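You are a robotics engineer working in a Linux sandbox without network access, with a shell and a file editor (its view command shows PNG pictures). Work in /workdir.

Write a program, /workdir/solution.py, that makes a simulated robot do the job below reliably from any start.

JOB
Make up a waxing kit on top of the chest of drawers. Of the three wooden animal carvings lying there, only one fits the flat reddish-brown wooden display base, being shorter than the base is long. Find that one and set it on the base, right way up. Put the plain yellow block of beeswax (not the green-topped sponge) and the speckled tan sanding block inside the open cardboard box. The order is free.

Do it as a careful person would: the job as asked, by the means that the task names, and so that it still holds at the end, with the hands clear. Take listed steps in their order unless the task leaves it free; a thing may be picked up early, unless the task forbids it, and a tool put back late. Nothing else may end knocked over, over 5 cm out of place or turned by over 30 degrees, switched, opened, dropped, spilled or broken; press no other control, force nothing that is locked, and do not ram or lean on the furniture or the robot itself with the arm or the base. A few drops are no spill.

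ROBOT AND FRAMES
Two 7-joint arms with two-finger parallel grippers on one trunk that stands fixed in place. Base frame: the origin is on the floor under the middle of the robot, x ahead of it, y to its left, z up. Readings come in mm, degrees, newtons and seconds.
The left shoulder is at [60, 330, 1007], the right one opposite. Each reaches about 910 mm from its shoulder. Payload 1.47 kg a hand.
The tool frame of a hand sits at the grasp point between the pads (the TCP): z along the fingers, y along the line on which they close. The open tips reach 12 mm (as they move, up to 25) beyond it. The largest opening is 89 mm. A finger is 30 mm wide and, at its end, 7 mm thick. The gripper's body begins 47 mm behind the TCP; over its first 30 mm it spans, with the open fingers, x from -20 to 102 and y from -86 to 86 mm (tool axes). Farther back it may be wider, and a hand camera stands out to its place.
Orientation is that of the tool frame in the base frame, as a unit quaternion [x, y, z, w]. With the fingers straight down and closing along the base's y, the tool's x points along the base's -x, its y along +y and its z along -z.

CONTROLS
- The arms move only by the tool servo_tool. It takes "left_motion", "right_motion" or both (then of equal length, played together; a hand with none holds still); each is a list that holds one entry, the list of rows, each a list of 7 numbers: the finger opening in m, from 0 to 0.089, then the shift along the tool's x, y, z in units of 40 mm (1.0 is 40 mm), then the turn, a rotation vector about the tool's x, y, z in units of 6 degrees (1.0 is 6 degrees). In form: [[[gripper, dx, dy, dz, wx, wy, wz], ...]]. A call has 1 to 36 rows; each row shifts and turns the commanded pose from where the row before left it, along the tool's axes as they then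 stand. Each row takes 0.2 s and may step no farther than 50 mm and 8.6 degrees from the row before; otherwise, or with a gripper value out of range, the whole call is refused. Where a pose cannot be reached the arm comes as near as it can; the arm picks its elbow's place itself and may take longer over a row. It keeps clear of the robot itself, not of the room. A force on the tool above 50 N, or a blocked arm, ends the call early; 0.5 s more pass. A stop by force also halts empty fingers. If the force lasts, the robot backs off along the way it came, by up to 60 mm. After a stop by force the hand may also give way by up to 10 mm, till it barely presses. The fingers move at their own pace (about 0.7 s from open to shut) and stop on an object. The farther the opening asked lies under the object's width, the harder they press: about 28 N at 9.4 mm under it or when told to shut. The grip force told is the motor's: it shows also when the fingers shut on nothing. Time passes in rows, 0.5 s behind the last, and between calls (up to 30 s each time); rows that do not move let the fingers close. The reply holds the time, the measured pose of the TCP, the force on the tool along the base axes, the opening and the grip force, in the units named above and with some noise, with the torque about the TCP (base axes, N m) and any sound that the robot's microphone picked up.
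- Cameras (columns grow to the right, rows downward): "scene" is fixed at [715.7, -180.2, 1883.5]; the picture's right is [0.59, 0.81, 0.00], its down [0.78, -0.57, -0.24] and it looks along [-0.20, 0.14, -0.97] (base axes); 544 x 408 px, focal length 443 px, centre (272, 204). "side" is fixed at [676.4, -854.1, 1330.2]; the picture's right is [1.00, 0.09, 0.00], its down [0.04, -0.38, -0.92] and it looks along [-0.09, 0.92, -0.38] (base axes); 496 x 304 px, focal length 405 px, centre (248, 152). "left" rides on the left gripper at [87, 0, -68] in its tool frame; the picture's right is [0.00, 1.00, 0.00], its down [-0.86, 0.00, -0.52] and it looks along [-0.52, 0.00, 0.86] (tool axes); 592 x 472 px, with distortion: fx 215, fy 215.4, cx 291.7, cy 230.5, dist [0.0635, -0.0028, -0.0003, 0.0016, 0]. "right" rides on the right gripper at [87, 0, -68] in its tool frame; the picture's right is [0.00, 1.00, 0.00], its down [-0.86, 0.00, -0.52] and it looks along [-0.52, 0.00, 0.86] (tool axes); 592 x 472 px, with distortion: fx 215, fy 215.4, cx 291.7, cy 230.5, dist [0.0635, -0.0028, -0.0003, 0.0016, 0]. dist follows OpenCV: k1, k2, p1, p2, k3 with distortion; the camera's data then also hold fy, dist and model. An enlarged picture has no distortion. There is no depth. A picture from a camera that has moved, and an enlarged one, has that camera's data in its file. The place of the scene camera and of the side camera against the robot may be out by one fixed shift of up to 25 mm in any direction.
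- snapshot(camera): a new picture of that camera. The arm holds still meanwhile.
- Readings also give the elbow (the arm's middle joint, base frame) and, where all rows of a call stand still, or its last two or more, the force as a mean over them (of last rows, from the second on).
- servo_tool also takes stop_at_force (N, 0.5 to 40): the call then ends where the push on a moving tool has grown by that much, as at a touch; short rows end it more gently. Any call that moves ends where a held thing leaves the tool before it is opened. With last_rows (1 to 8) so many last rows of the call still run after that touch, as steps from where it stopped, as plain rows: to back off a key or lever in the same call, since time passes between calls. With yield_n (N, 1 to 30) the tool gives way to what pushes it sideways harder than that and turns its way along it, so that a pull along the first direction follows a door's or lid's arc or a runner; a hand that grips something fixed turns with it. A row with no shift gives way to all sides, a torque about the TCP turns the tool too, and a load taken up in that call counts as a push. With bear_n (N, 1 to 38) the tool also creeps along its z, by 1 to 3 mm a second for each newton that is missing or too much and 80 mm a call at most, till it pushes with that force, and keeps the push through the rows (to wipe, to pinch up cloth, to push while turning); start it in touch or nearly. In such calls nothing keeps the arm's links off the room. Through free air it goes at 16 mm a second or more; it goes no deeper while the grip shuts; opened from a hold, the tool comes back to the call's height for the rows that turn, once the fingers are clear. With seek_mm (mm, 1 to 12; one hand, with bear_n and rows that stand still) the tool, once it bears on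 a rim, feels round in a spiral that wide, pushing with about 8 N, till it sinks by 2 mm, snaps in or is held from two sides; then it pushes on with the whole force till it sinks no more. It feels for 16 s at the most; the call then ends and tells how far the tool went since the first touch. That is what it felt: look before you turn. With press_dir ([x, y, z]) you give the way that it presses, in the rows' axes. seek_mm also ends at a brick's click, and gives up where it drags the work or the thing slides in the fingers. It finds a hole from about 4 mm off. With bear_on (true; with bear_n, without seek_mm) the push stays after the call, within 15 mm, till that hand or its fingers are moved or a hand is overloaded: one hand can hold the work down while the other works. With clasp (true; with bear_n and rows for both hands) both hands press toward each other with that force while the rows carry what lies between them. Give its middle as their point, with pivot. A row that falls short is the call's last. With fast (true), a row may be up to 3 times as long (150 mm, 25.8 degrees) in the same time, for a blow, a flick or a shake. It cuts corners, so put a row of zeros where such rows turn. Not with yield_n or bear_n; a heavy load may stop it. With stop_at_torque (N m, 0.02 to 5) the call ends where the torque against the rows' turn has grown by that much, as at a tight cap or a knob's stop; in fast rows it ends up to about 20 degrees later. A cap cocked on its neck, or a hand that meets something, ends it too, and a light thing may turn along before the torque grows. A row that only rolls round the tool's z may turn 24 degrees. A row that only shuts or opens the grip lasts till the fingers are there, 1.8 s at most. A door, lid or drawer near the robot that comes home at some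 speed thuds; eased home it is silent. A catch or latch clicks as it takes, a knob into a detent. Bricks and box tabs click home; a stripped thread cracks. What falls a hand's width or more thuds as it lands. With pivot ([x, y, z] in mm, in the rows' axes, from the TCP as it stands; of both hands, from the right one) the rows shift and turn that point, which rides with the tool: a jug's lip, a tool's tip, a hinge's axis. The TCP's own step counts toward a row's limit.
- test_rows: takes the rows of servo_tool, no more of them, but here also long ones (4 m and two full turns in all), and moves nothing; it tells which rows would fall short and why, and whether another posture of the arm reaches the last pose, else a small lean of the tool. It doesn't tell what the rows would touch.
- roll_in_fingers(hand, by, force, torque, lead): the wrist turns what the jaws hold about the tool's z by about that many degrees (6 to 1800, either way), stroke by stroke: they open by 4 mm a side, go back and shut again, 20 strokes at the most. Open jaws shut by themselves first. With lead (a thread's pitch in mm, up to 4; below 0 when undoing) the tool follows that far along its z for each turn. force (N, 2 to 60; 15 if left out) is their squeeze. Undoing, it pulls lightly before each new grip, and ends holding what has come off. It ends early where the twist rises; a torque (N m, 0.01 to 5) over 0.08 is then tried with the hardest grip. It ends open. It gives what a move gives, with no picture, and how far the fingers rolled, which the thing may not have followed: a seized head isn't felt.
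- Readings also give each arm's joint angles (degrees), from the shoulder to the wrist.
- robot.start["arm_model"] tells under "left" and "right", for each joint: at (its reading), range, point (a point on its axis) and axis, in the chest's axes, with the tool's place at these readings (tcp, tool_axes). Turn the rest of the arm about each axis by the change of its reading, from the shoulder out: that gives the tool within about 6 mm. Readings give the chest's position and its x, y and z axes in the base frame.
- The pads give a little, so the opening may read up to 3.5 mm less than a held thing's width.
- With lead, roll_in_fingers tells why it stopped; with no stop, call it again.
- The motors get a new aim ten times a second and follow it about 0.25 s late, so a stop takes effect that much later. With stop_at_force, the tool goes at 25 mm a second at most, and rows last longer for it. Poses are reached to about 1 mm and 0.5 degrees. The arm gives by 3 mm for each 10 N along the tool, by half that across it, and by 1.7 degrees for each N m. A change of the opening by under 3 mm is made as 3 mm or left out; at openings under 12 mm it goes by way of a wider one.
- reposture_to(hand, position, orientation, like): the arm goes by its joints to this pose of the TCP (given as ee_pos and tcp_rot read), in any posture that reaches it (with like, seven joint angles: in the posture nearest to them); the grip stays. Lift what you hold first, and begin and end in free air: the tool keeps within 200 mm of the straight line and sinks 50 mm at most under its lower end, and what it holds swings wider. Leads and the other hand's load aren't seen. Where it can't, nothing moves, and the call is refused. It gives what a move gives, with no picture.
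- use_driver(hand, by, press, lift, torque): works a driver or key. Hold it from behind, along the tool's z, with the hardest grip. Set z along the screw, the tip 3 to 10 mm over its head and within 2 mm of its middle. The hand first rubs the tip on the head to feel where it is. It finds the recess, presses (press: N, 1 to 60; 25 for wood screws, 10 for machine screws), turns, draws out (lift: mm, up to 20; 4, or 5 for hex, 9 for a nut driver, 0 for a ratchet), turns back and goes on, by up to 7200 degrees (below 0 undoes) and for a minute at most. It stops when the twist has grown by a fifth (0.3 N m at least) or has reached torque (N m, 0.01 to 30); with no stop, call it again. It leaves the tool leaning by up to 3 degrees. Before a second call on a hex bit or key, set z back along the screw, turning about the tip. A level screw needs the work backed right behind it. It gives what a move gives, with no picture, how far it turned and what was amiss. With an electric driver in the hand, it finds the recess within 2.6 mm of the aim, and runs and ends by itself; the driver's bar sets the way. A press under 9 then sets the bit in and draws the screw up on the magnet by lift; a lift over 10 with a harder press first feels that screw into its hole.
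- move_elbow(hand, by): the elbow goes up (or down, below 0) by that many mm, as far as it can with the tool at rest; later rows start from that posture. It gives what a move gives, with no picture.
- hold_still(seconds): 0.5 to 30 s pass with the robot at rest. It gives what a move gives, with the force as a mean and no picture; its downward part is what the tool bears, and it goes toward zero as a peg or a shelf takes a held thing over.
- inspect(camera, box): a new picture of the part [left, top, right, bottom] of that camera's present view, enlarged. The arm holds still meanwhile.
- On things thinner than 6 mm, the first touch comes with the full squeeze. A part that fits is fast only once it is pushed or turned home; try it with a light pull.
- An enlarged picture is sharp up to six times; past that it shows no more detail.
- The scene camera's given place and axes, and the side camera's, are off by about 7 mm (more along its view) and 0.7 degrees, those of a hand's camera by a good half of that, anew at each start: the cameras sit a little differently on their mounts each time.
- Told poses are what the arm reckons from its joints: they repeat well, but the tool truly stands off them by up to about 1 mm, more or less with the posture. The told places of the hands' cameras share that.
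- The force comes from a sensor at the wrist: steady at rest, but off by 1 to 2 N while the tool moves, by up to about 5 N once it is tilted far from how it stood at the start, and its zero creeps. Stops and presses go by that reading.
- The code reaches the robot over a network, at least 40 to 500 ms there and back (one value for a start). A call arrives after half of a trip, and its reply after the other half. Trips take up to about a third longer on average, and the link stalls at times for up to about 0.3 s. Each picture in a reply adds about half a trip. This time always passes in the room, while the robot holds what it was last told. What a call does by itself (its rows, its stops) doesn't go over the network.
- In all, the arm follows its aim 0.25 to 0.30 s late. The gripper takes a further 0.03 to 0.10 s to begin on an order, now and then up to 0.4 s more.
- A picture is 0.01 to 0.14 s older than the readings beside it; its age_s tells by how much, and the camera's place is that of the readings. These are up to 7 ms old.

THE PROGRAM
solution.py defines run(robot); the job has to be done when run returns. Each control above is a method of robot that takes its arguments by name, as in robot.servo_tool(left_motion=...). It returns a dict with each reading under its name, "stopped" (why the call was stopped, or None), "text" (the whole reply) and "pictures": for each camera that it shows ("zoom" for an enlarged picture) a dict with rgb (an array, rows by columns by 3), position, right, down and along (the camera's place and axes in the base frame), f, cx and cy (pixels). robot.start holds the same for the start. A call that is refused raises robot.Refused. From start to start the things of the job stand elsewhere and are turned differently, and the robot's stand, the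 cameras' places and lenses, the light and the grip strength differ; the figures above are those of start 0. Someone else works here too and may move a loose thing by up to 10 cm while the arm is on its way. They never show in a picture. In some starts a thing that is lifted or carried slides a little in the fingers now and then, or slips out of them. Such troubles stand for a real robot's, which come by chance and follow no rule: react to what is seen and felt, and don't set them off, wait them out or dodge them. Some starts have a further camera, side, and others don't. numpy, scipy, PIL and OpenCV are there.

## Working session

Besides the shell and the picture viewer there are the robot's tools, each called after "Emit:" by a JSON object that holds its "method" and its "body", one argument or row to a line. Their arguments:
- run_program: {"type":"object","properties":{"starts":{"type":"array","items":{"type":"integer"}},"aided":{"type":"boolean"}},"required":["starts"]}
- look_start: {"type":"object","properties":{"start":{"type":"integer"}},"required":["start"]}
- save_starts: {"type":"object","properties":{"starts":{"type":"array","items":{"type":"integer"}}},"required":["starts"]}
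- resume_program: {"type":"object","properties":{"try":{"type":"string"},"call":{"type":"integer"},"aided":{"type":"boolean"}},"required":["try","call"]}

Start 0 reads:
time_s: 0.0
left_ee_pos: [373.1, 118.3, 1242.3]
left_tcp_rot: [0.0, 1.0, 0.0, 0.0]
left_force: [0.0, 0.0, 0.0]
left_wrist_torque: [0.0, 0.0, 0.0]
left_grip_width: 88.8
left_grip_force: 0.1
left_joint angles: [47.1, -9.8, -10.8, 80.6, -1.9, 109.0, -144.2]
left_elbow: [68.0, 336.0, 1305.0]
right_ee_pos: [353.3, -170.3, 1174.8]
right_tcp_rot: [-0.002, 1.0, -0.003, 0.0]
right_force: [0.0, 0.0, 0.0]
right_wrist_torque: [0.0, 0.0, 0.0]
right_grip_width: 88.8
right_grip_force: 0.0
right_joint angles: [66.1, -27.2, -25.1, 105.0, -11.6, 100.0, -138.7]
right_elbow: [43.0, -422.9, 1289.0]
chest position: [0.0, -0.1, 1007.1]
chest axes: [[1.0, 0.0, 0.0], [0.0, 1.0, 0.0], [0.0, 0.0, 1.0]]
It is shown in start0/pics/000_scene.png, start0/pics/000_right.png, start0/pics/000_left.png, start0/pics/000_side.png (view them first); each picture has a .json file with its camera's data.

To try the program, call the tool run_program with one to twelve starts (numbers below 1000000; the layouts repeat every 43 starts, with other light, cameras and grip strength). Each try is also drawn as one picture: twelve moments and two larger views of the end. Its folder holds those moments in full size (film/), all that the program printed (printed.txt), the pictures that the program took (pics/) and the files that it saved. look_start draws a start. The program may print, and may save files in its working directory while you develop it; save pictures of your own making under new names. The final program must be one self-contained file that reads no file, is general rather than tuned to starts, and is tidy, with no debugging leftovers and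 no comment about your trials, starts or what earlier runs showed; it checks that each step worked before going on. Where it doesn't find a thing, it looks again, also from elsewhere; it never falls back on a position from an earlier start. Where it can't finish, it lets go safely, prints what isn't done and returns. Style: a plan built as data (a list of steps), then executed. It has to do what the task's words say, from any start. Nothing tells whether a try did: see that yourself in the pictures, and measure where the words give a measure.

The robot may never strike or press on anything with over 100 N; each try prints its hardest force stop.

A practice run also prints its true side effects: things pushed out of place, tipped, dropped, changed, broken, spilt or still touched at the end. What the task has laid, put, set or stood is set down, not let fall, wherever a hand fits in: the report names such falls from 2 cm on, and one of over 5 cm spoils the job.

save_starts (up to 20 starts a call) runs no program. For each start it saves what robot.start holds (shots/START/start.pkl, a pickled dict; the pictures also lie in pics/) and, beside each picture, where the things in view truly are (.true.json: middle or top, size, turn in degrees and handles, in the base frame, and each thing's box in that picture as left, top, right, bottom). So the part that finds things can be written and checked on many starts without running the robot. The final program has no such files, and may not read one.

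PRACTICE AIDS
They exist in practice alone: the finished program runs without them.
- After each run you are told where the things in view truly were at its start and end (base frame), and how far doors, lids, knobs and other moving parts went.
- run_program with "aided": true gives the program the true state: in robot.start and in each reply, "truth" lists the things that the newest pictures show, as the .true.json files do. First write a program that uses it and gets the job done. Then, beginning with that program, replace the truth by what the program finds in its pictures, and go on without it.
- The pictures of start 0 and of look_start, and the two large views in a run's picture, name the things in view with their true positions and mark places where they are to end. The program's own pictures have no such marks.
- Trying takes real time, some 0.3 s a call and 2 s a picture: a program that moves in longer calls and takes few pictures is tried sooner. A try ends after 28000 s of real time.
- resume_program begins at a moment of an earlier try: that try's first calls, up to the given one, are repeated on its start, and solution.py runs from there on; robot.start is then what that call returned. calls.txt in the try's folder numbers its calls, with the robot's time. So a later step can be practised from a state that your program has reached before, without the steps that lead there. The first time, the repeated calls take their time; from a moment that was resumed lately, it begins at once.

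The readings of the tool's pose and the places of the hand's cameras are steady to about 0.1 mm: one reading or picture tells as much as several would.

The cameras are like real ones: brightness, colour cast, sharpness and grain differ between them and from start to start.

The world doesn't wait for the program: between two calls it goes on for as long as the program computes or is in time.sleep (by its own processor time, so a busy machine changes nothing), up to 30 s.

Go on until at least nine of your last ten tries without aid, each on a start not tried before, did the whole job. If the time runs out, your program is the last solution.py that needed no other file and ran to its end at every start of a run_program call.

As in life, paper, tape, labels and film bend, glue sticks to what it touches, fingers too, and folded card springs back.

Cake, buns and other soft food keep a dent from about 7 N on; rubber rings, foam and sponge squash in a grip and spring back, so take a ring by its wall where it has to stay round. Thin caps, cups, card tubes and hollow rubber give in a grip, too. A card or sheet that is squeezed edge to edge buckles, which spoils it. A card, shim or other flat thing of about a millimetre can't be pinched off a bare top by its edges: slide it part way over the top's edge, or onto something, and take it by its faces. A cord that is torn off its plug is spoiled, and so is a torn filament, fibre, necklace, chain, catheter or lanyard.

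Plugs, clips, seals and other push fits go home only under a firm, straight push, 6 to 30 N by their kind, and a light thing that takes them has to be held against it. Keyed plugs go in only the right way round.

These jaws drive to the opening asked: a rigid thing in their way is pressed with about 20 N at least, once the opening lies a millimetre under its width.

```bash
cd /workdir; ls -laR . | head -50; cat start0/pics/*.json; nproc; free -g; python3 -V; pip list 2>/dev/null
```

```text
.:
total 16
drwxr-xr-x  4 agent agent 4096 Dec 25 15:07 .
drwxr-xr-x 22 root  root  4096 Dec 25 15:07 ..
drwxr-xr-x  2 agent agent 4096 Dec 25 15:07 pics
drwxr-xr-x  3 agent agent 4096 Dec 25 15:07 start0

./pics:
total 8
drwxr-xr-x 2 agent agent 4096 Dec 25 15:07 .
drwxr-xr-x 4 agent agent 4096 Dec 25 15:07 ..

./start0:
total 12
drwxr-xr-x 3 agent agent 4096 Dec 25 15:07 .
drwxr-xr-x 4 agent agent 4096 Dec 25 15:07 ..
drwxr-xr-x 2 agent agent 4096 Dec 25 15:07 pics

./start0/pics:
total 1436
drwxr-xr-x 2 agent agent   4096 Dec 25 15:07 .
drwxr-xr-x 3 agent agent   4096 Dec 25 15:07 ..
-rw-r--r-- 1 agent agent    266 Jan  1  1970 000_left.json
-rw-r--r-- 1 agent agent 367793 Jan  1  1970 000_left.png
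-rw-r--r-- 1 agent agent    275 Jan  1  1970 000_right.json
-rw-r--r-- 1 agent agent 423488 Jan  1  1970 000_right.png
-rw-r--r-- 1 agent agent    195 Jan  1  1970 000_scene.json
-rw-r--r-- 1 agent agent 398667 Jan  1  1970 000_scene.png
-rw-r--r-- 1 agent agent    195 Jan  1  1970 000_side.json
-rw-r--r-- 1 agent agent 247862 Jan  1  1970 000_side.png
{"position": [287.3, 118.6, 1309.0], "right": [0.0006, 1.0, 0.0], "down": [0.856, -0.0006, 0.517], "along": [0.517, -0.0002, -0.856], "f": 215.0, "cx": 291.7, "cy": 230.5, "fy": 215.4, "dist": [0.0635, -0.0028, -0.0003, 0.0016, 0], "model": "radial", "age_s": 0.042}{"position": [266.5, -170.2, 1242.9], "right": [-0.0036, 1.0, -0.0074], "down": [0.8563, 0.0069, 0.5164], "along": [0.5164, -0.0045, -0.8563], "f": 215.0, "cx": 291.7, "cy": 230.5, "fy": 215.4, "dist": [0.0635, -0.0028, -0.0003, 0.0016, 0], "model": "radial", "age_s": 0.042}{"position": [715.7, -180.2, 1883.5], "right": [0.5909, 0.8067, 0.0], "down": [0.7823, -0.573, -0.2444], "along": [-0.1972, 0.1444, -0.9697], "f": 443.0, "cx": 272.0, "cy": 204.0, "age_s": 0.061}{"position": [676.4, -854.1, 1330.2], "right": [0.9955, 0.0946, 0.0], "down": [0.0364, -0.3827, -0.9232], "along": [-0.0874, 0.919, -0.3844], "f": 405.4, "cx": 248.0, "cy": 152.0, "age_s": 0.094}2
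               total        used        free      shared  buff/cache   available
Mem:               3           0           3           0           0           3
Swap:              0           0           0
Python 3.13.15
```

View /workdir/start0/pics/000_scene.png

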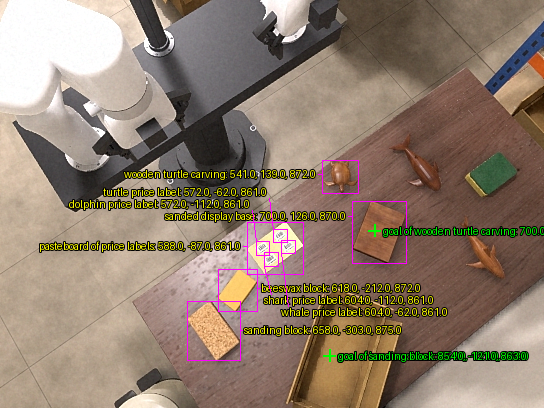

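View /workdir/start0/pics/000_right.png

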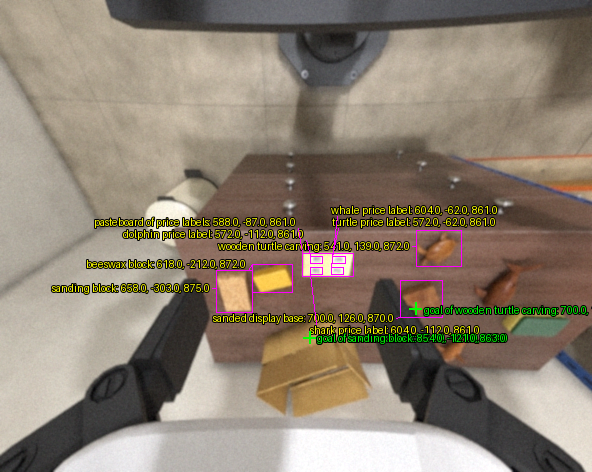

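View /workdir/start0/pics/000_left.png

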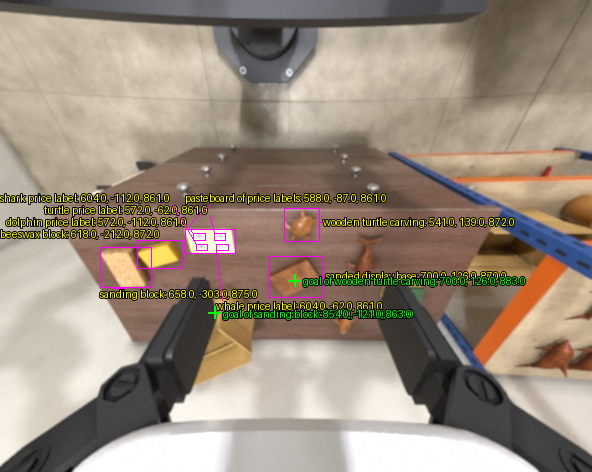

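View /workdir/start0/pics/000_side.png

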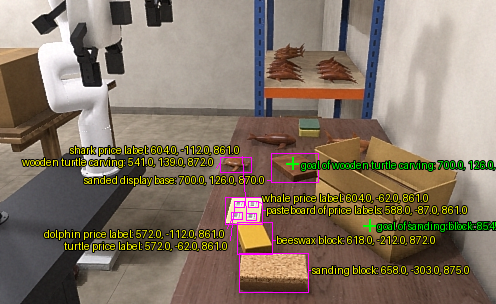

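Emit:
{"method": "save_starts", "body": {
  "starts": [0,1,2,3,4,5,6,7,8,9,10,11,12,13,14,15,16,17,18,19]
}}

```text
shots/0: start.pkl, pics/000_scene.true.json, pics/000_right.true.json, pics/000_left.true.json, pics/000_side.true.json
shots/1: start.pkl, pics/000_scene.true.json, pics/000_right.true.json, pics/000_left.true.json, pics/000_side.true.json
shots/2: start.pkl, pics/000_scene.true.json, pics/000_right.true.json, pics/000_left.true.json, pics/000_side.true.json
shots/3: start.pkl, pics/000_scene.true.json, pics/000_right.true.json, pics/000_left.true.json, pics/000_side.true.json
shots/4: start.pkl, pics/000_scene.true.json, pics/000_right.true.json, pics/000_left.true.json, pics/000_side.true.json
shots/5: start.pkl, pics/000_scene.true.json, pics/000_right.true.json, pics/000_left.true.json, pics/000_side.true.json
shots/6: start.pkl, pics/000_scene.true.json, pics/000_right.true.json, pics/000_left.true.json, pics/000_side.true.json
shots/7: start.pkl, pics/000_scene.true.json, pics/000_right.true.json, pics/000_left.true.json, pics/000_side.true.json
shots/8: start.pkl, pics/000_scene.true.json, pics/000_right.true.json, pics/000_left.true.json, pics/000_side.true.json
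shots/9: start.pkl, pics/000_scene.true.json, pics/000_right.true.json, pics/000_left.true.json, pics/000_side.true.json
shots/10: start.pkl, pics/000_scene.true.json, pics/000_right.true.json, pics/000_left.true.json, pics/000_side.true.json
shots/11: start.pkl, pics/000_scene.true.json, pics/000_right.true.json, pics/000_left.true.json, pics/000_side.true.json
shots/12: start.pkl, pics/000_scene.true.json, pics/000_right.true.json, pics/000_left.true.json, pics/000_side.true.json
shots/13: start.pkl, pics/000_scene.true.json, pics/000_right.true.json, pics/000_left.true.json, pics/000_side.true.json
shots/14: start.pkl, pics/000_scene.true.json, pics/000_right.true.json, pics/000_left.true.json, pics/000_side.true.json
shots/15: start.pkl, pics/000_scene.true.json, pics/000_right.true.json, pics/000_left.true.json, pics/000_side.true.json
shots/16: start.pkl, pics/000_scene.true.json, pics/000_right.true.json, pics/000_left.true.json, pics/000_side.true.json
shots/17: start.pkl, pics/000_scene.true.json, pics/000_right.true.json, pics/000_left.true.json, pics/000_side.true.json
shots/18: start.pkl, pics/000_scene.true.json, pics/000_right.true.json, pics/000_left.true.json, pics/000_side.true.json
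shots/19: start.pkl, pics/000_scene.true.json, pics/000_right.true.json, pics/000_left.true.json, pics/000_side.true.json
```

```bash
cd /workdir; ls -R shots/0; cat shots/0/pics/000_scene.true.json; echo; cat shots/0/pics/000_left.true.json; python3 -c "
import pickle
s=pickle.load(open('shots/0/start.pkl','rb'))
for k,v in s.items():
    if k=='pictures':
        for c,p in v.items(): print(c,{a:(b if a!='rgb' else b.shape) for a,b in p.items()})
    else: print(k,v)
import cv2,scipy,numpy,PIL;print(cv2.__version__,scipy.__version__,numpy.__version__,PIL.__version__)
"; python3 -c "import sklearn" ; python3 -c "import torch"; python3 -c "import matplotlib"; python3 -c "import mujoco"; which gcc
```

```text
shots/0:
pics
start.pkl

shots/0/pics:
000_left.json
000_left.png
000_left.true.json
000_right.json
000_right.png
000_right.true.json
000_scene.json
000_scene.png
000_scene.true.json
000_side.json
000_side.png
000_side.true.json
{"time_s": 0.0, "things": [{"name": "wooden turtle carving", "centre": [541.0, 139.0, 872.0], "size": [86.0, 89.0, 24.0], "yaw": -35.0, "tilt": 1, "foot_top_z": [860.0, 884.0], "box": [322, 160, 358, 193]}, {"name": "sanded display base", "centre": [700.0, 126.0, 870.0], "size": [85.0, 120.0, 20.0], "yaw": 31.0, "tilt": 0, "foot_top_z": [860.0, 880.0], "box": [352, 201, 406, 263]}, {"name": "beeswax block", "centre": [618.0, -212.0, 872.0], "size": [80.0, 50.0, 25.0], "yaw": -72.0, "tilt": 0, "foot_top_z": [860.0, 885.0], "box": [218, 269, 257, 311]}, {"name": "small mailer box", "top": [854.0, -121.0, 863.0], "size": [210.0, 120.0], "yaw": 124.0}, {"name": "sanding block", "centre": [658.0, -303.0, 875.0], "size": [110.0, 62.0, 30.0], "yaw": 2.0, "tilt": 0, "foot_top_z": [860.0, 890.0], "box": [187, 301, 240, 360]}, {"name": "dolphin price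 label", "centre": [572.0, -112.0, 861.0], "size": [26.0, 20.0, 0.0], "yaw": -90.0, "tilt": 0, "foot_top_z": [861.0, 862.0], "box": [256, 241, 269, 255]}, {"name": "turtle price label", "centre": [572.0, -62.0, 861.0], "size": [26.0, 20.0, 0.0], "yaw": -90.0, "tilt": 0, "foot_top_z": [861.0, 862.0], "box": [273, 229, 287, 242]}, {"name": "pasteboard of price labels", "centre": [588.0, -87.0, 861.0], "size": [70.0, 110.0, 1.0], "yaw": 0.0, "tilt": 0, "foot_top_z": [860.0, 861.0], "box": [247, 222, 303, 274]}, {"name": "shark price label", "centre": [604.0, -112.0, 861.0], "size": [26.0, 20.0, 0.0], "yaw": -90.0, "tilt": 0, "foot_top_z": [861.0, 862.0], "box": [264, 252, 278, 266]}, {"name": "whale price label", "centre": [604.0, -62.0, 861.0], "size": [26.0, 20.0, 0.0], "yaw": -90.0, "tilt": 0, "foot_top_z": [861.0, 862.0], "box": [281, 240, 295, 253]}]}
{"time_s": 0.0, "things": [{"name": "wooden turtle carving", "centre": [541.0, 139.0, 872.0], "size": [86.0, 89.0, 24.0], "yaw": -35.0, "tilt": 1, "foot_top_z": [860.0, 884.0], "box": [284, 208, 319, 241]}, {"name": "sanded display base", "centre": [700.0, 126.0, 870.0], "size": [85.0, 120.0, 20.0], "yaw": 31.0, "tilt": 0, "foot_top_z": [860.0, 880.0], "box": [269, 256, 322, 297]}, {"name": "beeswax block", "centre": [618.0, -212.0, 872.0], "size": [80.0, 50.0, 25.0], "yaw": -72.0, "tilt": 0, "foot_top_z": [860.0, 885.0], "box": [137, 240, 182, 268]}, {"name": "small mailer box", "top": [854.0, -121.0, 863.0], "size": [210.0, 120.0], "yaw": 124.0}, {"name": "sanding block", "centre": [658.0, -303.0, 875.0], "size": [110.0, 62.0, 30.0], "yaw": 2.0, "tilt": 0, "foot_top_z": [860.0, 890.0], "box": [100, 247, 151, 287]}, {"name": "dolphin price label", "centre": [572.0, -112.0, 861.0], "size": [26.0, 20.0, 0.0], "yaw": -90.0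, "tilt": 0, "foot_top_z": [861.0, 862.0], "box": [193, 233, 205, 240]}, {"name": "turtle price label", "centre": [572.0, -62.0, 861.0], "size": [26.0, 20.0, 0.0], "yaw": -90.0, "tilt": 0, "foot_top_z": [861.0, 862.0], "box": [214, 233, 225, 240]}, {"name": "pasteboard of price labels", "centre": [588.0, -87.0, 861.0], "size": [70.0, 110.0, 1.0], "yaw": 0.0, "tilt": 0, "foot_top_z": [860.0, 861.0], "box": [185, 229, 235, 253]}, {"name": "shark price label", "centre": [604.0, -112.0, 861.0], "size": [26.0, 20.0, 0.0], "yaw": -90.0, "tilt": 0, "foot_top_z": [861.0, 862.0], "box": [196, 244, 207, 250]}, {"name": "whale price label", "centre": [604.0, -62.0, 861.0], "size": [26.0, 20.0, 0.0], "yaw": -90.0, "tilt": 0, "foot_top_z": [861.0, 862.0], "box": [216, 244, 228, 250]}]}stopped None
text time_s: 0.0
left_ee_pos: [373.1, 118.3, 1242.3]
left_tcp_rot: [0.0, 1.0, 0.0, 0.0]
left_force: [0.0, 0.0, 0.0]
left_wrist_torque: [0.0, 0.0, 0.0]
left_grip_width: 88.8
left_grip_force: 0.1
left_joint angles: [47.1, -9.8, -10.8, 80.6, -1.9, 109.0, -144.2]
left_elbow: [68.0, 336.0, 1305.0]
right_ee_pos: [353.3, -170.3, 1174.8]
right_tcp_rot: [-0.002, 1.0, -0.003, 0.0]
right_force: [0.0, 0.0, 0.0]
right_wrist_torque: [0.0, 0.0, 0.0]
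right_grip_width: 88.8
right_grip_force: 0.0
right_joint angles: [66.1, -27.2, -25.1, 105.0, -11.6, 100.0, -138.7]
right_elbow: [43.0, -422.9, 1289.0]
chest position: [0.0, -0.1, 1007.1]
chest axes: [[1.0, 0.0, 0.0], [0.0, 1.0, 0.0], [0.0, 0.0, 1.0]]
time_s 0.0
left_ee_pos [373.1, 118.3, 1242.3]
left_tcp_rot [0.0, 1.0, 0.0, 0.0]
left_force [0.0, 0.0, 0.0]
left_wrist_torque [0.0, 0.0, 0.0]
left_grip_width 88.8
left_grip_force 0.1
left_joint angles [47.1, -9.8, -10.8, 80.6, -1.9, 109.0, -144.2]
left_elbow [68.0, 336.0, 1305.0]
right_ee_pos [353.3, -170.3, 1174.8]
right_tcp_rot [-0.002, 1.0, -0.003, 0.0]
right_force [0.0, 0.0, 0.0]
right_wrist_torque [0.0, 0.0, 0.0]
right_grip_width 88.8
right_grip_force 0.0
right_joint angles [66.1, -27.2, -25.1, 105.0, -11.6, 100.0, -138.7]
right_elbow [43.0, -422.9, 1289.0]
chest position [0.0, -0.1, 1007.1]
chest axes [[1.0, 0.0, 0.0], [0.0, 1.0, 0.0], [0.0, 0.0, 1.0]]
scene {'position': array([ 715.7, -180.2, 1883.5]), 'right': array([0.5909, 0.8067, 0.    ]), 'down': array([ 0.7823, -0.573 , -0.2444]), 'along': array([-0.1972,  0.1444, -0.9697]), 'f': 443.0, 'cx': 272.0, 'cy': 204.0, 'age_s': 0.061, 'rgb': (408, 544, 3)}
right {'position': array([ 266.5, -170.2, 1242.9]), 'right': array([-0.0036,  1.    , -0.0074]), 'down': array([0.8563, 0.0069, 0.5164]), 'along': array([ 0.5164, -0.0045, -0.8563]), 'f': 215.0, 'cx': 291.7, 'cy': 230.5, 'fy': 215.4, 'dist': array([ 0.0635, -0.0028, -0.0003,  0.0016,  0.    ]), 'model': 'radial', 'age_s': 0.042, 'rgb': (472, 592, 3)}
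left {'position': array([ 287.3,  118.6, 1309. ]), 'right': array([6.e-04, 1.e+00, 0.e+00]), 'down': array([ 8.56e-01, -6.00e-04,  5.17e-01]), 'along': array([ 5.17e-01, -2.00e-04, -8.56e-01]), 'f': 215.0, 'cx': 291.7, 'cy': 230.5, 'fy': 215.4, 'dist': array([ 0.0635, -0.0028, -0.0003,  0.0016,  0.    ]), 'model': 'radial', 'age_s': 0.042, 'rgb': (472, 592, 3)}
side {'position': array([ 676.4, -854.1, 1330.2]), 'right': array([0.9955, 0.0946, 0.    ]), 'down': array([ 0.0364, -0.3827, -0.9232]), 'along': array([-0.0874,  0.919 , -0.3844]), 'f': 405.4, 'cx': 248.0, 'cy': 152.0, 'age_s': 0.094, 'rgb': (304, 496, 3)}
arm_model {'left': {'at': [47.12, -9.76, -10.76, 80.64, -1.92, 108.95, -144.16], 'range': [[-175.0, 175.0], [-116.0, 118.0], [-175.0, 175.0], [-3.0, 181.0], [-175.0, 175.0], [-95.0, 178.0], [-175.0, 175.0]], 'point': [[60.0, 330.0, 0.0], [60.0, 330.0, 0.0], [26.2, 366.4, 288.8], [68.0, 335.8, 297.5], [311.6, 162.8, 481.9], [311.6, 162.8, 481.9], [373.1, 118.2, 384.9]], 'axis': [[0.0, 0.0, -1.0], [0.7328, 0.6805, 0.0], [0.1154, -0.1243, -0.9855], [0.5947, 0.8033, -0.0317], [-0.7663, 0.5545, -0.3246], [0.5862, 0.8101, 0.0], [0.0001, -0.0001, 1.0]], 'slides': [False, False, False, False, False, False, False], 'tcp': [373.1, 118.2, 235.1], 'tool_axes': [[-1.0, 0.0008, 0.0001], [0.0008, 1.0, 0.0001], [-0.0001, 0.0001, -1.0]]}, 'right': {'at': [66.07, -27.17, -25.06, 105.04, -11.61, 100.03, -138.68], 'range': [[-175.0, 175.0], [-116.0, 118.0], [-175.0, 175.0], [-3.0, 181.0], [-175.0, 175.0], [-95.0, 178.0], [-175.0, 175.0]], 'point': [[60.0, -330.0, 0.0], [60.0, -330.0, 0.0], [5.7, -452.3, 260.7], [43.2, -422.7, 282.4], [296.3, -218.6, 415.0], [296.3, -218.6, 415.0], [353.2, -169.0, 317.6]], 'axis': [[0.0, 0.0, 1.0], [-0.9141, 0.4056, 0.0], [-0.1852, -0.4174, 0.8896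], [-0.6752, 0.7118, 0.1934], [0.7376, 0.6538, 0.1687], [-0.6627, 0.7489, -0.0051], [-0.0008, -0.0075, -1.0]], 'slides': [False, False, False, False, False, False, False], 'tcp': [353.1, -170.1, 167.8], 'tool_axes': [[-1.0, -0.0033, 0.0008], [-0.0033, 1.0, -0.0075], [-0.0008, -0.0075, -1.0]]}}
4.12.0 1.16.1 2.3.5 12.3.0Traceback (most recent call last):
  File "<string>", line 1, in <module>
    import sklearn
ModuleNotFoundError: No module named 'sklearn'
Traceback (most recent call last):
  File "<string>", line 1, in <module>
    import torch
ModuleNotFoundError: No module named 'torch'
Traceback (most recent call last):
  File "<string>", line 1, in <module>
    import matplotlib
ModuleNotFoundError: No module named 'matplotlib'
which: no gcc in (/usr/local/sbin:/usr/local/bin:/usr/sbin:/usr/bin:/sbin:/bin)
```

Emit:
{"method": "save_starts", "body": {
  "starts": [20,21,22,23,24,25,26,27,28,29,30,31,32,33,34,35,36,37,38,39]
}}

```text
shots/20: start.pkl, pics/000_scene.true.json, pics/000_right.true.json, pics/000_left.true.json, pics/000_side.true.json
shots/21: start.pkl, pics/000_scene.true.json, pics/000_right.true.json, pics/000_left.true.json, pics/000_side.true.json
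shots/22: start.pkl, pics/000_scene.true.json, pics/000_right.true.json, pics/000_left.true.json, pics/000_side.true.json
shots/23: start.pkl, pics/000_scene.true.json, pics/000_right.true.json, pics/000_left.true.json, pics/000_side.true.json
shots/24: start.pkl, pics/000_scene.true.json, pics/000_right.true.json, pics/000_left.true.json, pics/000_side.true.json
shots/25: start.pkl, pics/000_scene.true.json, pics/000_right.true.json, pics/000_left.true.json, pics/000_side.true.json
shots/26: start.pkl, pics/000_scene.true.json, pics/000_right.true.json, pics/000_left.true.json, pics/000_side.true.json
shots/27: start.pkl, pics/000_scene.true.json, pics/000_right.true.json, pics/000_left.true.json, pics/000_side.true.json
shots/28: start.pkl, pics/000_scene.true.json, pics/000_right.true.json, pics/000_left.true.json, pics/000_side.true.json
shots/29: start.pkl, pics/000_scene.true.json, pics/000_right.true.json, pics/000_left.true.json, pics/000_side.true.json
shots/30: start.pkl, pics/000_scene.true.json, pics/000_right.true.json, pics/000_left.true.json, pics/000_side.true.json
shots/31: start.pkl, pics/000_scene.true.json, pics/000_right.true.json, pics/000_left.true.json, pics/000_side.true.json
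shots/32: start.pkl, pics/000_scene.true.json, pics/000_right.true.json, pics/000_left.true.json, pics/000_side.true.json
shots/33: start.pkl, pics/000_scene.true.json, pics/000_right.true.json, pics/000_left.true.json, pics/000_side.true.json
shots/34: start.pkl, pics/000_scene.true.json, pics/000_right.true.json, pics/000_left.true.json, pics/000_side.true.json
shots/35: start.pkl, pics/000_scene.true.json, pics/000_right.true.json, pics/000_left.true.json, pics/000_side.true.json
shots/36: start.pkl, pics/000_scene.true.json, pics/000_right.true.json, pics/000_left.true.json, pics/000_side.true.json
shots/37: start.pkl, pics/000_scene.true.json, pics/000_right.true.json, pics/000_left.true.json, pics/000_side.true.json
shots/38: start.pkl, pics/000_scene.true.json, pics/000_right.true.json, pics/000_left.true.json, pics/000_side.true.json
shots/39: start.pkl, pics/000_scene.true.json, pics/000_right.true.json, pics/000_left.true.json, pics/000_side.true.json
```

```bash
cd /workdir; mkdir -p dev view; cat > dev/common.py <<'E'
import pickle, json, glob, numpy as np, cv2
def load(i): return pickle.load(open(f'/workdir/shots/{i}/start.pkl','rb'))
def truth(i):
    d={}
    for f in sorted(glob.glob(f'/workdir/shots/{i}/pics/*.true.json')):
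        for t in json.load(open(f))['things']: d.setdefault(t['name'],t)
    return d
def save(n,im): cv2.imwrite('/workdir/view/'+n, im[...,::-1] if im.ndim==3 else im)
def tile(ims,cols,size=None):
    if size: ims=[cv2.resize(i,size,interpolation=cv2.INTER_AREA) for i in ims]
    h=max(i.shape[0] for i in ims);w=max(i.shape[1] for i in ims)
    rows=(len(ims)+cols-1)//cols
    o=np.zeros((rows*h,cols*w,3),np.uint8)
    for k,i in enumerate(ims): o[k//cols*h:k//cols*h+i.shape[0],k%cols*w:k%cols*w+i.shape[1]]=i
    return o
def label(im,t):
    im=np.ascontiguousarray(im).copy(); cv2.putText(im,str(t),(4,20),0,0.7,(0,255,0),2); return im
E
cat > dev/a.py <<'E'
from common import *
for i in range(40):
    s=load(i);t=truth(i)
    print(i,list(s['pictures']),s['left_ee_pos'],s['right_ee_pos'],s['chest position'],s['pictures']['scene']['position'],s['pictures']['scene']['f'])
    for n,v in t.items():
        if 'price label' in n and 'paste' not in n: continue
        print('    ',n,v.get('centre',v.get('top')),v['size'],v['yaw'],v.get('tilt'))
for k in range(0,40,12):
    save(f'scene{k}.png',tile([label(load(i)['pictures']['scene']['rgb'],i) for i in range(k,min(40,k+12))],3))
E
cd dev; python3 a.py
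```

```text
0 ['scene', 'right', 'left', 'side'] [373.1, 118.3, 1242.3] [353.3, -170.3, 1174.8] [0.0, -0.1, 1007.1] [ 715.7 -180.2 1883.5] 443.0
     wooden turtle carving [541.0, 139.0, 872.0] [86.0, 89.0, 24.0] -35.0 1
     sanded display base [700.0, 126.0, 870.0] [85.0, 120.0, 20.0] 31.0 0
     beeswax block [618.0, -212.0, 872.0] [80.0, 50.0, 25.0] -72.0 0
     small mailer box [854.0, -121.0, 863.0] [210.0, 120.0] 124.0 None
     sanding block [658.0, -303.0, 875.0] [110.0, 62.0, 30.0] 2.0 0
     pasteboard of price labels [588.0, -87.0, 861.0] [70.0, 110.0, 1.0] 0.0 0
1 ['scene', 'right', 'left', 'side'] [384.2, 74.7, 1202.0] [315.5, -231.6, 1202.2] [-0.2, -0.1, 1006.9] [ 654.4   -6.3 1897.5] 399.2
     wooden turtle carving [575.0, 112.0, 872.0] [86.0, 89.0, 24.0] 178.0 1
     sanded display base [761.0, 145.0, 870.0] [85.0, 120.0, 20.0] 33.0 0
     beeswax block [541.0, -374.0, 872.0] [80.0, 50.0, 25.0] 106.0 0
     small mailer box [832.0, -142.0, 863.0] [210.0, 120.0] -27.0 None
     sanding block [762.0, -335.0, 875.0] [110.0, 62.0, 30.0] 106.0 0
     pasteboard of price labels [588.0, -73.0, 861.0] [70.0, 110.0, 1.0] 0.0 0Traceback (most recent call last):
  File "/workdir/dev/a.py", line 7, in <module>
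    print('    ',n,v.get('centre',v.get('top')),v['size'],v['yaw'],v.get('tilt'))
                                                ~^^^^^^^^
KeyError: 'size'
```

```bash
cd /workdir/dev; sed -i "s/v\['size'\],v\['yaw'\]/v.get('size'),v.get('yaw')/" a.py; python3 a.py | grep -v pasteboard | sed 's/\.0//g'; cat ../shots/1/pics/000_scene.true.json | head -c 3000
```

```text
0 ['scene', 'right', 'left', 'side'] [373.1, 118.3, 1242.3] [353.3, -170.3, 1174.8] [0, -0.1, 1007.1] [ 715.7 -180.2 1883.5] 443
     wooden turtle carving [541, 139, 872] [86, 89, 24] -35 1
     sanded display base [700, 126, 870] [85, 120, 20] 31 0
     beeswax block [618, -212, 872] [80, 50, 25] -72 0
     small mailer box [854, -121, 863] [210, 120] 124 None
     sanding block [658, -303, 875] [110, 62, 30] 2 0
1 ['scene', 'right', 'left', 'side'] [384.2, 74.7, 1202] [315.5, -231.6, 1202.2] [-0.2, -0.1, 1006.9] [ 654.4   -6.3 1897.5] 399.2
     wooden turtle carving [575, 112, 872] [86, 89, 24] 178 1
     sanded display base [761, 145, 870] [85, 120, 20] 33 0
     beeswax block [541, -374, 872] [80, 50, 25] 106 0
     small mailer box [832, -142, 863] [210, 120] -27 None
     sanding block [762, -335, 875] [110, 62, 30] 106 0
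     small mailer box first short flap [730, -90, 969] None None None
2 ['scene', 'right', 'left', 'side'] [312.4, 70.8, 1240.3] [314.3, -233.5, 1146.2] [0, -0.2, 1007] [ 862.7 -213.  1867.3] 359.3
     wooden turtle carving [565, 30, 872] [86, 89, 24] -105 1
     sanded display base [730, 115, 870] [85, 120, 20] 0 0
     beeswax block [559, -241, 872] [80, 50, 25] 126 0
     small mailer box [850, -325, 863] [210, 120] 24 None
     sanding block [666, -211, 875] [110, 62, 30] 87 0
3 ['scene', 'right', 'left', 'side'] [362.7, 149.5, 1183.8] [367.6, -133.3, 1235.5] [-0.1, 0, 1006.8] [ 726.3  146.5 1914.3] 376.7
     wooden turtle carving [594, 294, 872] [86, 89, 24] -2 1
     sanded display base [812, 266, 870] [85, 120, 20] -95 0
     beeswax block [639, -86, 872] [80, 50, 25] 100 0
     small mailer box [872, -59, 863] [210, 120] 171 None
     sanding block [586, -302, 875] [110, 62, 30] 29 0
4 ['scene', 'right', 'left', 'side'] [358.7, 155.7, 1226.4] [352.9, -169.9, 1246.8] [0, -0.1, 1006.9] [ 743.2  -94.3 1932.9] 490.1
     wooden turtle carving [581, 87, 872] [86, 89, 24] -82 1
     sanded display base [792, 205, 870] [85, 120, 20] -22 0
     beeswax block [689, 19, 872] [80, 50, 25] 84 0
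     small mailer box [793, -184, 863] [210, 120] -79 None
     sanding block [564, -337, 875] [110, 62, 30] -63 0
5 ['scene', 'right', 'left', 'side'] [310, 80.2, 1253.7] [355, -165.3, 1250.4] [0.1, 0, 1007] [ 635.3  101.3 1893.1] 491.5
     wooden turtle carving [555, 176, 872] [86, 89, 24] -156 1
     sanded display base [697, 145, 870] [85, 120, 20] -104 0
     beeswax block [607, -203, 872] [80, 50, 25] -92 0
     small mailer box [882, -60, 863] [210, 120] 76 None
     sanding block [714, -327, 875] [110, 62, 30] -24 0
6 ['scene', 'right', 'left', 'side'] [370.4, 125.5, 1229.3] [358.4, -159.2, 1245] [-0.1, 0.1, 1007] [ 436.7  164.8 1807.6] 472.2
     wooden turtle carving [596, 137, 872] [86, 89, 24] -127 1
     sanded display base [812, 108, 870] [85, 120, 20] 53 0
     beeswax block [832, -294, 872] [80, 50, 25] -81 0
     small mailer box [827, -81, 863] [210, 120] -157 None
     sanding block [719, -286, 875] [110, 62, 30] 32 0
7 ['scene', 'right', 'left', 'side'] [384.1, 75.3, 1171.5] [350.9, -173.7, 1151.2] [0.1, 0.2, 1007] [ 593.  -171.5 1879.4] 521.5
     wooden turtle carving [545, 48, 872] [86, 89, 24] -104 1
     sanded display base [727, 162, 870] [85, 120, 20] -21 0
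     beeswax block [526, -333, 872] [80, 50, 25] 108 0
     small mailer box [802, -55, 863] [210, 120] 30 None
     sanding block [547, -185, 875] [110, 62, 30] -10 0
     small mailer box first short flap [703, -113, 969] None None None
     small mailer box back long flap [766, 6, 973] None None None
8 ['scene', 'right', 'left', 'side'] [365.3, 141.4, 1209.4] [351.2, -173, 1252.6] [0.2, 0, 1006.9] [ 875.2  -24.8 1842.7] 378.2
     wooden turtle carving [642, 125, 872] [86, 89, 24] 60 1
     sanded display base [785, 172, 870] [85, 120, 20] 79 0
     beeswax block [712, -102, 872] [80, 50, 25] -169 0
     small mailer box [878, -67, 863] [210, 120] 119 None
     sanding block [594, -257, 875] [110, 62, 30] -121 0
9 ['scene', 'right', 'left', 'side'] [371.5, 124.7, 1241.4] [312.6, -235.8, 1162.1] [-0.2, -0.2, 1007.1] [ 831.7 -276.8 1850.4] 407.4
     wooden turtle carving [637, 81, 872] [86, 89, 24] -148 1
     sanded display base [793, 81, 870] [85, 120, 20] 125 0
     beeswax block [814, -304, 872] [80, 50, 25] 99 0
     small mailer box [849, -124, 863] [210, 120] -78 None
     sanding block [651, -365, 875] [110, 62, 30] 180 0
10 ['scene', 'right', 'left', 'side'] [354.5, 167.3, 1168.3] [358.9, -157.6, 1166.7] [-0, -0.1, 1007] [ 687.6 -204.5 1955.8] 412.6
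     wooden turtle carving [784, 2, 872] [86, 89, 24] 93 1
     sanded display base [780, 179, 870] [85, 120, 20] 0 0
     beeswax block [695, -174, 872] [80, 50, 25] 172 0
     small mailer box [942, 124, 863] [210, 120] 103 None
     sanding block [876, -303, 875] [110, 62, 30] 171 0
11 ['scene', 'right', 'left', 'side'] [384.2, 74.7, 1173.2] [330.1, -210, 1251.6] [-0, -0.1, 1007] [ 691.7  -50.3 1899.4] 430.6
     wooden turtle carving [552, 157, 872] [86, 89, 24] 143 1
     sanded display base [704, 170, 870] [85, 120, 20] 151 0
     beeswax block [592, -319, 872] [80, 50, 25] 158 0
     small mailer box [777, -57, 863] [210, 120] 66 None
     sanding block [806, -372, 875] [110, 62, 30] -133 0
     small mailer box back long flap [713, -28, 973] None None None
12 ['scene', 'right', 'left', 'side'] [381.9, 86.4, 1179.3] [338.4, -197.1, 1226.3] [-0, -0.2, 1006.9] [ 807.6 -368.8 1851.3] 427.8
     wooden turtle carving [566, 101, 872] [86, 89, 24] 65 1
     sanded display base [782, 115, 870] [85, 120, 20] 69 0
     beeswax block [629, -246, 872] [80, 50, 25] 4 0
     small mailer box [858, -165, 863] [210, 120] -179 None
     sanding block [800, -376, 875] [110, 62, 30] -28 0
     wooden stock whale carving [630, 254, 879] [150, 90, 37] 0 0
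13 ['scene', 'right', 'left', 'side'] [374.5, 114.8, 1241.5] [335.3, -202, 1241.3] [0.1, -0.1, 1007] [ 485.2  -27.6 1874.6] 543.9
     wooden turtle carving [588, 123, 872] [86, 89, 24] -153 1
     sanded display base [745, 137, 870] [85, 120, 20] 57 0
     beeswax block [574, -236, 872] [80, 50, 25] 41 0
     small mailer box [819, -85, 863] [210, 120] -22 None
     sanding block [751, -368, 875] [110, 62, 30] 80 0
14 ['scene', 'right', 'left', 'side'] [254.9, 386.6, 1231.7] [320.3, 4.2, 1213.6] [-0, -0.1, 1007] [ 381.9  378.4 1953.8] 419.9
     wooden turtle carving [371, 393, 872] [86, 89, 24] 135 1
     sanded display base [475, 681, 870] [85, 120, 20] -36 0
     beeswax block [766, 206, 872] [80, 50, 25] 51 0
     small mailer box [608, 502, 863] [210, 120] 72 None
     sanding block [732, 336, 875] [110, 62, 30] 10 0
     small mailer box back long flap [541, 523, 973] None None None
     small mailer box first short flap [574, 393, 969] None None None
     wooden stock whale carving [245, 646, 879] [150, 90, 37] 45 0
15 ['scene', 'right', 'left', 'side'] [368.4, 132.9, 1162.2] [336.4, -200.6, 1221.6] [0.1, -0, 1007.1] [ 821.4 -152.  1858.6] 444.3
     wooden turtle carving [589, 127, 872] [86, 89, 24] 34 1
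     sanded display base [785, 156, 870] [85, 120, 20] -101 0
     beeswax block [751, -261, 872] [80, 50, 25] -13 0
     small mailer box [853, -83, 863] [210, 120] -151 None
     sanding block [646, -310, 875] [110, 62, 30] 104 0
     wooden stock whale carving [630, 326, 879] [150, 90, 37] 0 0
16 ['scene', 'right', 'left', 'side'] [308.9, 83.4, 1240.6] [333.5, -205.1, 1181.2] [-0.2, -0.1, 1006.7] [ 715.1 -314.4 1866.2] 411.3
     wooden turtle carving [541, 116, 872] [86, 89, 24] 123 1
     sanded display base [729, 149, 870] [85, 120, 20] 117 0
     beeswax block [571, -389, 872] [80, 50, 25] -152 0
     small mailer box [811, -95, 863] [210, 120] 134 None
     sanding block [803, -284, 875] [110, 62, 30] -25 0
17 ['scene', 'right', 'left', 'side'] [373.4, 118.2, 1231.5] [361.2, -151.9, 1199.8] [0, 0.1, 1007] [ 835.6  114.4 1906. ] 343.9
     wooden turtle carving [629, 251, 872] [86, 89, 24] -101 1
     sanded display base [813, 231, 870] [85, 120, 20] 156 0
     beeswax block [574, -233, 872] [80, 50, 25] 145 0
     small mailer box [869, 19, 863] [210, 120] -131 None
     sanding block [558, -365, 875] [110, 62, 30] 169 0
18 ['scene', 'right', 'left', 'side'] [360.2, 595.1, 1155.9] [349.8, -176.6, 1235.7] [0.1, -0.1, 1007.1] [ 745.4  267.6 2039.7] 390.8
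     wooden turtle carving [688, 197, 872] [86, 89, 24] -28 1
     sanded display base [858, 180, 870] [85, 120, 20] -110 0
     beeswax block [783, 21, 872] [80, 50, 25] 38 0
     small mailer box [892, -232, 863] [210, 120] -111 None
     sanding block [643, -268, 875] [110, 62, 30] 7 0
     wooden stock dolphin carving [716, 780, 976] [156, 66, 57] -177 0
19 ['scene', 'right', 'left', 'side'] [371.6, 122.6, 1202.7] [358.9, -158.1, 1172.7] [0.1, -0.1, 1007] [ 863.1   35.4 1874.6] 434
     wooden turtle carving [642, 143, 872] [86, 89, 24] -121 1
     sanded display base [792, 139, 870] [85, 120, 20] -43 0
     beeswax block [710, -6, 872] [80, 50, 25] 106 0
     small mailer box [853, -278, 863] [210, 120] -98 None
     sanding block [679, -388, 875] [110, 62, 30] -148 0
20 ['scene', 'right', 'left', 'side'] [311.1, 77.8, 1235.5] [342.6, -189.8, 1208] [-0, 0, 1006.9] [ 664.5 -179.5 1885.6] 410.2
     wooden turtle carving [556, 154, 872] [86, 89, 24] 74 1
     sanded display base [750, 152, 870] [85, 120, 20] 10 0
     beeswax block [633, -218, 872] [80, 50, 25] -147 0
     small mailer box [834, -91, 863] [210, 120] 132 None
     sanding block [741, -323, 875] [110, 62, 30] -167 0
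21 ['scene', 'right', 'left', 'side'] [383.1, 81.7, 1215.4] [348.5, -179.8, 1197.5] [-0.2, 0, 1007.1] [ 546.6  117.5 1874.9] 461.4
     wooden turtle carving [595, 40, 872] [86, 89, 24] -103 1
     sanded display base [819, 143, 870] [85, 120, 20] 81 0
     beeswax block [734, -139, 872] [80, 50, 25] 128 0
     small mailer box [878, -145, 863] [210, 120] 99 None
     sanding block [762, -381, 875] [110, 62, 30] -89 0
22 ['scene', 'right', 'left', 'side'] [377.1, 105.6, 1178.1] [308.6, -241.3, 1187.1] [0, 0, 1006.8] [ 636.4  170.1 1847.9] 433.2
     wooden turtle carving [627, -20, 872] [86, 89, 24] -53 1
     sanded display base [794, 88, 870] [85, 120, 20] 59 0
     beeswax block [747, -434, 872] [80, 50, 25] 166 0
     small mailer box [836, -136, 863] [210, 120] -24 None
     sanding block [724, -341, 875] [110, 62, 30] 170 0
     wooden stock whale carving [630, 239, 879] [150, 90, 37] 0 0
23 ['scene', 'right', 'left', 'side'] [315.8, 54.4, 1237.2] [333.1, -206, 1218.5] [-0.2, 0, 1006.9] [ 588.3 -192.7 1902.4] 390.9
     wooden turtle carving [578, 35, 872] [86, 89, 24] -88 1
     sanded display base [765, 119, 870] [85, 120, 20] -7 0
     beeswax block [755, -382, 872] [80, 50, 25] 139 0
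     small mailer box [787, -180, 863] [210, 120] -84 None
     sanding block [606, -366, 875] [110, 62, 30] -60 0
24 ['scene', 'right', 'left', 'side'] [371.6, 124.4, 1167] [333.3, -204.2, 1255.4] [0.1, -0.2, 1006.9] [ 577.4 -164.3 1902. ] 434.3
     wooden turtle carving [591, 90, 872] [86, 89, 24] -97 1
     sanded display base [781, 184, 870] [85, 120, 20] -20 0
     beeswax block [649, -189, 872] [80, 50, 25] 180 0
     small mailer box [848, 22, 863] [210, 120] 174 None
     sanding block [731, -353, 875] [110, 62, 30] -39 0
     small mailer box second short flap [732, 34, 968] None None None
25 ['scene', 'right', 'left', 'side'] [358.1, 158.4, 1237.5] [342.2, -191, 1226] [0, 0, 1007] [ 742.7  -39.8 1855.2] 435.1
     wooden turtle carving [602, 181, 872] [86, 89, 24] 134 1
     sanded display base [730, 165, 870] [85, 120, 20] 0 0
     beeswax block [594, -285, 872] [80, 50, 25] -173 0
     small mailer box [845, -41, 863] [210, 120] 101 None
     sanding block [769, -267, 875] [110, 62, 30] -142 0
26 ['scene', 'right', 'left', 'side'] [377, 106.5, 1194.5] [349.5, -176.8, 1152.4] [-0, 0.1, 1007.1] [ 665.3 -149.9 1908.4] 506.8
     wooden turtle carving [565, 78, 872] [86, 89, 24] -69 1
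     sanded display base [798, 215, 870] [85, 120, 20] -84 0
     beeswax block [748, -213, 872] [80, 50, 25] -139 0
     small mailer box [846, -53, 863] [210, 120] 174 None
     sanding block [631, -313, 875] [110, 62, 30] -57 0
     small mailer box second short flap [730, -41, 968] None None None
27 ['scene', 'right', 'left', 'side'] [315, 61, 1246.7] [298.1, -254.7, 1182.7] [-0.2, 0.1, 1007] [ 867. -410. 2196.] 560.5
     wooden turtle carving [579, 5, 872] [86, 89, 24] 128 1
     sanded display base [785, 81, 870] [85, 120, 20] -140 0
     beeswax block [747, -393, 872] [80, 50, 25] 153 0
     small mailer box [854, -198, 863] [210, 120] -139 None
     sanding block [559, -346, 875] [110, 62, 30] 136 0
28 ['scene', 'right', 'left', 'side'] [372.9, 118.7, 1212.1] [366.2, -139.1, 1171.2] [0.2, -0, 1007.1] [ 689.7 -125.  1911.2] 449.6
     wooden turtle carving [532, 161, 872] [86, 89, 24] 94 4
     sanded display base [826, 182, 870] [85, 120, 20] -61 0
     beeswax block [613, -123, 872] [80, 50, 25] -61 0
     small mailer box [855, -49, 863] [210, 120] 3 None
     sanding block [776, -264, 875] [110, 62, 30] 32 0
     small mailer box first short flap [741, -54, 969] None None None
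29 ['scene', 'right', 'left', 'side'] [381.7, 87.1, 1150.9] [317.3, -229.6, 1238.3] [0, -0.1, 1007] [ 908.1 -247.3 1824.8] 480.4
     wooden turtle carving [604, 6, 872] [86, 89, 24] -151 1
     sanded display base [780, 105, 870] [85, 120, 20] 0 0
     beeswax block [652, -236, 872] [80, 50, 25] 166 0
     small mailer box [831, -113, 863] [210, 120] 48 None
     sanding block [598, -388, 875] [110, 62, 30] -163 0
     wooden stock whale carving [680, 255, 879] [150, 90, 37] 0 0
30 ['scene', 'right', 'left', 'side'] [313.2, 69, 1237.5] [317.7, -230, 1205.6] [-0, 0.1, 1006.8] [ 523.1   36.4 1870.9] 441.8
     wooden turtle carving [625, 80, 872] [86, 89, 24] -97 1
     sanded display base [758, 112, 870] [85, 120, 20] -154 0
     beeswax block [653, -252, 872] [80, 50, 25] 1 0
     small mailer box [849, -139, 863] [210, 120] 172 None
     sanding block [641, -366, 875] [110, 62, 30] -31 0
31 ['scene', 'right', 'left', 'side'] [390.1, 37.7, 1185.2] [327, -215.1, 1221.8] [-0, -0.1, 1007] [ 620.4   54.7 1841.7] 459.6
     wooden turtle carving [563, -7, 872] [86, 89, 24] -57 1
     sanded display base [730, 47, 870] [85, 120, 20] 0 0
     beeswax block [611, -291, 872] [80, 50, 25] 157 0
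     small mailer box [823, -189, 863] [210, 120] -137 None
     sanding block [689, -416, 875] [110, 62, 30] 91 0
     wooden stock whale carving [630, 197, 879] [150, 90, 37] 0 0
32 ['scene', 'right', 'left', 'side'] [422.4, 510.7, 1172] [319.6, 16.5, 1168.9] [-0.1, -0.2, 1007.1] [ 571.4  149.8 1926.7] 415.2
     wooden turtle carving [358, 513, 872] [86, 89, 24] 92 1
     sanded display base [463, 725, 870] [85, 120, 20] 54 0
     beeswax block [531, 443, 872] [80, 50, 25] -39 0
     small mailer box [771, 520, 863] [210, 120] -39 None
     sanding block [721, 208, 875] [110, 62, 30] 114 0
     small mailer box first short flap [681, 592, 969] None None None
     small mailer box front long flap [726, 464, 973] None None None
     wooden stock whale carving [191, 714, 879] [150, 90, 37] 45 0
     small mailer box back long flap [815, 575, 973] None None None
     top chest drawer [458, 571, 730] None None None
33 ['scene', 'right', 'left', 'side'] [384.8, 74.5, 1180.9] [353.2, -168.4, 1195.4] [0, -0.1, 1006.9] [ 768.8 -309.1 1817.3] 493.5
     wooden turtle carving [542, 66, 872] [86, 89, 24] -78 1
     sanded display base [804, 163, 870] [85, 120, 20] -11 0
     beeswax block [533, -253, 872] [80, 50, 25] 41 0
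     small mailer box [852, -162, 863] [210, 120] -126 None
     sanding block [656, -247, 875] [110, 62, 30] 24 0
34 ['scene', 'right', 'left', 'side'] [365.2, 141.7, 1203.5] [344.6, -185.4, 1203] [-0.1, 0, 1006.9] [ 735.4  -26.6 1868.1] 393.5
     wooden turtle carving [655, 123, 872] [86, 89, 24] -107 1
     sanded display base [816, 149, 870] [85, 120, 20] 90 0
     beeswax block [673, -218, 872] [80, 50, 25] -145 0
     small mailer box [864, -67, 863] [210, 120] -131 None
     sanding block [850, -271, 875] [110, 62, 30] -177 0
35 ['scene', 'right', 'left', 'side'] [376.6, 106.5, 1202.6] [324.6, -217.7, 1188.3] [0, -0, 1006.9] [ 901.1   45.5 1875.7] 390.3
     wooden turtle carving [590, 104, 872] [86, 89, 24] 95 1
     sanded display base [842, 94, 870] [85, 120, 20] 138 0
     beeswax block [640, -368, 872] [80, 50, 25] -31 0
     small mailer box [767, -151, 863] [210, 120] -93 None
     sanding block [895, -401, 875] [110, 62, 30] -125 0
     small mailer box front long flap [694, -147, 973] None None None
36 ['scene', 'right', 'left', 'side'] [380.1, 92.6, 1216.7] [325.5, -217.2, 1195.3] [-0, 0.1, 1007] [ 444.1  203.1 1841.4] 505.8
     wooden turtle carving [592, 95, 872] [86, 89, 24] 21 1
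     sanded display base [796, 77, 870] [85, 120, 20] 166 0
     beeswax block [520, -184, 872] [80, 50, 25] 83 0
     small mailer box [726, -145, 863] [210, 120] 87 None
     sanding block [582, -324, 875] [110, 62, 30] 88 0
     small mailer box back long flap [656, -141, 973] None None None
     small mailer box second short flap [733, -29, 968] None None None
37 ['scene', 'right', 'left', 'side'] [302.4, 106, 1253.4] [343.1, -188.9, 1248.1] [-0.1, 0.1, 1007.1] [ 672.6   25.3 1913.4] 413.4
     wooden turtle carving [601, 223, 872] [86, 89, 24] 11 1
     sanded display base [748, 197, 870] [85, 120, 20] -145 0
     beeswax block [541, -206, 872] [80, 50, 25] 153 0
     small mailer box [825, -94, 863] [210, 120] -135 None
     sanding block [689, -365, 875] [110, 62, 30] 83 0
38 ['scene', 'right', 'left', 'side'] [375.3, 113, 1210.9] [345.8, -183.5, 1152.5] [0.1, -0, 1007] [ 866.6  -84.4 1892.8] 451
     wooden turtle carving [595, 54, 872] [86, 89, 24] 176 1
     sanded display base [791, 159, 870] [85, 120, 20] -25 0
     beeswax block [747, -98, 872] [80, 50, 25] 49 0
     small mailer box [848, -275, 863] [210, 120] 33 None
     sanding block [596, -395, 875] [110, 62, 30] 53 0
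39 ['scene', 'right', 'left', 'side'] [363.3, 146.3, 1173.2] [351.1, -173.5, 1215.7] [-0.2, 0.1, 1007.2] [ 681.4  195.6 1864.2] 465.8
     wooden turtle carving [575, 204, 872] [86, 89, 24] 127 1
     sanded display base [827, 171, 870] [85, 120, 20] -80 0
     beeswax block [733, -316, 872] [80, 50, 25] -174 0
     small mailer box [836, -88, 863] [210, 120] 107 None
     sanding block [586, -194, 875] [110, 62, 30] 164 0
{"time_s": 0.0, "things": [{"name": "wooden turtle carving", "centre": [575.0, 112.0, 872.0], "size": [86.0, 89.0, 24.0], "yaw": 178.0, "tilt": 1, "foot_top_z": [860.0, 884.0], "box": [302, 273, 337, 305]}, {"name": "sanded display base", "centre": [761.0, 145.0, 870.0], "size": [85.0, 120.0, 20.0], "yaw": 33.0, "tilt": 0, "foot_top_z": [860.0, 880.0], "box": [228, 305, 288, 363]}, {"name": "beeswax block", "centre": [541.0, -374.0, 872.0], "size": [80.0, 50.0, 25.0], "yaw": 106.0, "tilt": 0, "foot_top_z": [860.0, 885.0], "box": [240, 95, 273, 131]}, {"name": "small mailer box", "top": [832.0, -142.0, 863.0], "size": [210.0, 120.0], "yaw": -27.0}, {"name": "sanding block", "centre": [762.0, -335.0, 875.0], "size": [110.0, 62.0, 30.0], "yaw": 106.0, "tilt": 0, "foot_top_z": [860.0, 890.0], "box": [161, 135, 207, 183]}, {"name": "turtle price label", "centre": [572.0, -48.0, 861.0], "size": [26.0, 20.0, 0.0], "yaw": -90.0, "tilt": 0, "foot_top_z": [861.0, 862.0], "box": [290, 225, 302, 238]}, {"name": "whale price label", "centre": [604.0, -48.0, 861.0], "size": [26.0, 20.0, 0.0], "yaw": -90.0, "tilt": 0, "foot_top_z": [861.0, 862.0], "box": [279, 231, 290, 243]}, {"name": "pasteboard of price labels", "centre": [588.0, -73.0, 861.0], "size": [70.0, 110.0, 1.0], "yaw": 0.0, "tilt": 0, "foot_top_z": [860.0, 861.0], "box": [266, 201, 307, 250]}, {"name": "dolphin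 price label", "centre": [572.0, -98.0, 861.0], "size": [26.0, 20.0, 0.0], "yaw": -90.0, "tilt": 0, "foot_top_z": [861.0, 862.0], "box": [283, 208, 294, 220]}, {"name": "shark price label", "centre": [604.0, -98.0, 861.0], "size": [26.0, 20.0, 0.0], "yaw": -90.0, "tilt": 0, "foot_top_z": [861.0, 862.0], "box": [271, 213, 282, 225]}, {"name": "small mailer box first short flap", "centre": [730.0, -90.0, 969.0], "handles": [[727.0, -89.0, 992.0]], "moves": "turns", "axis": [-0.45, -0.89, 0.0], "pivot": [734.0, -92.0, 937.0], "now": 98.0, "shut_open": [0.0, 110.0], "box": [224, 212, 231, 266]}]}
```

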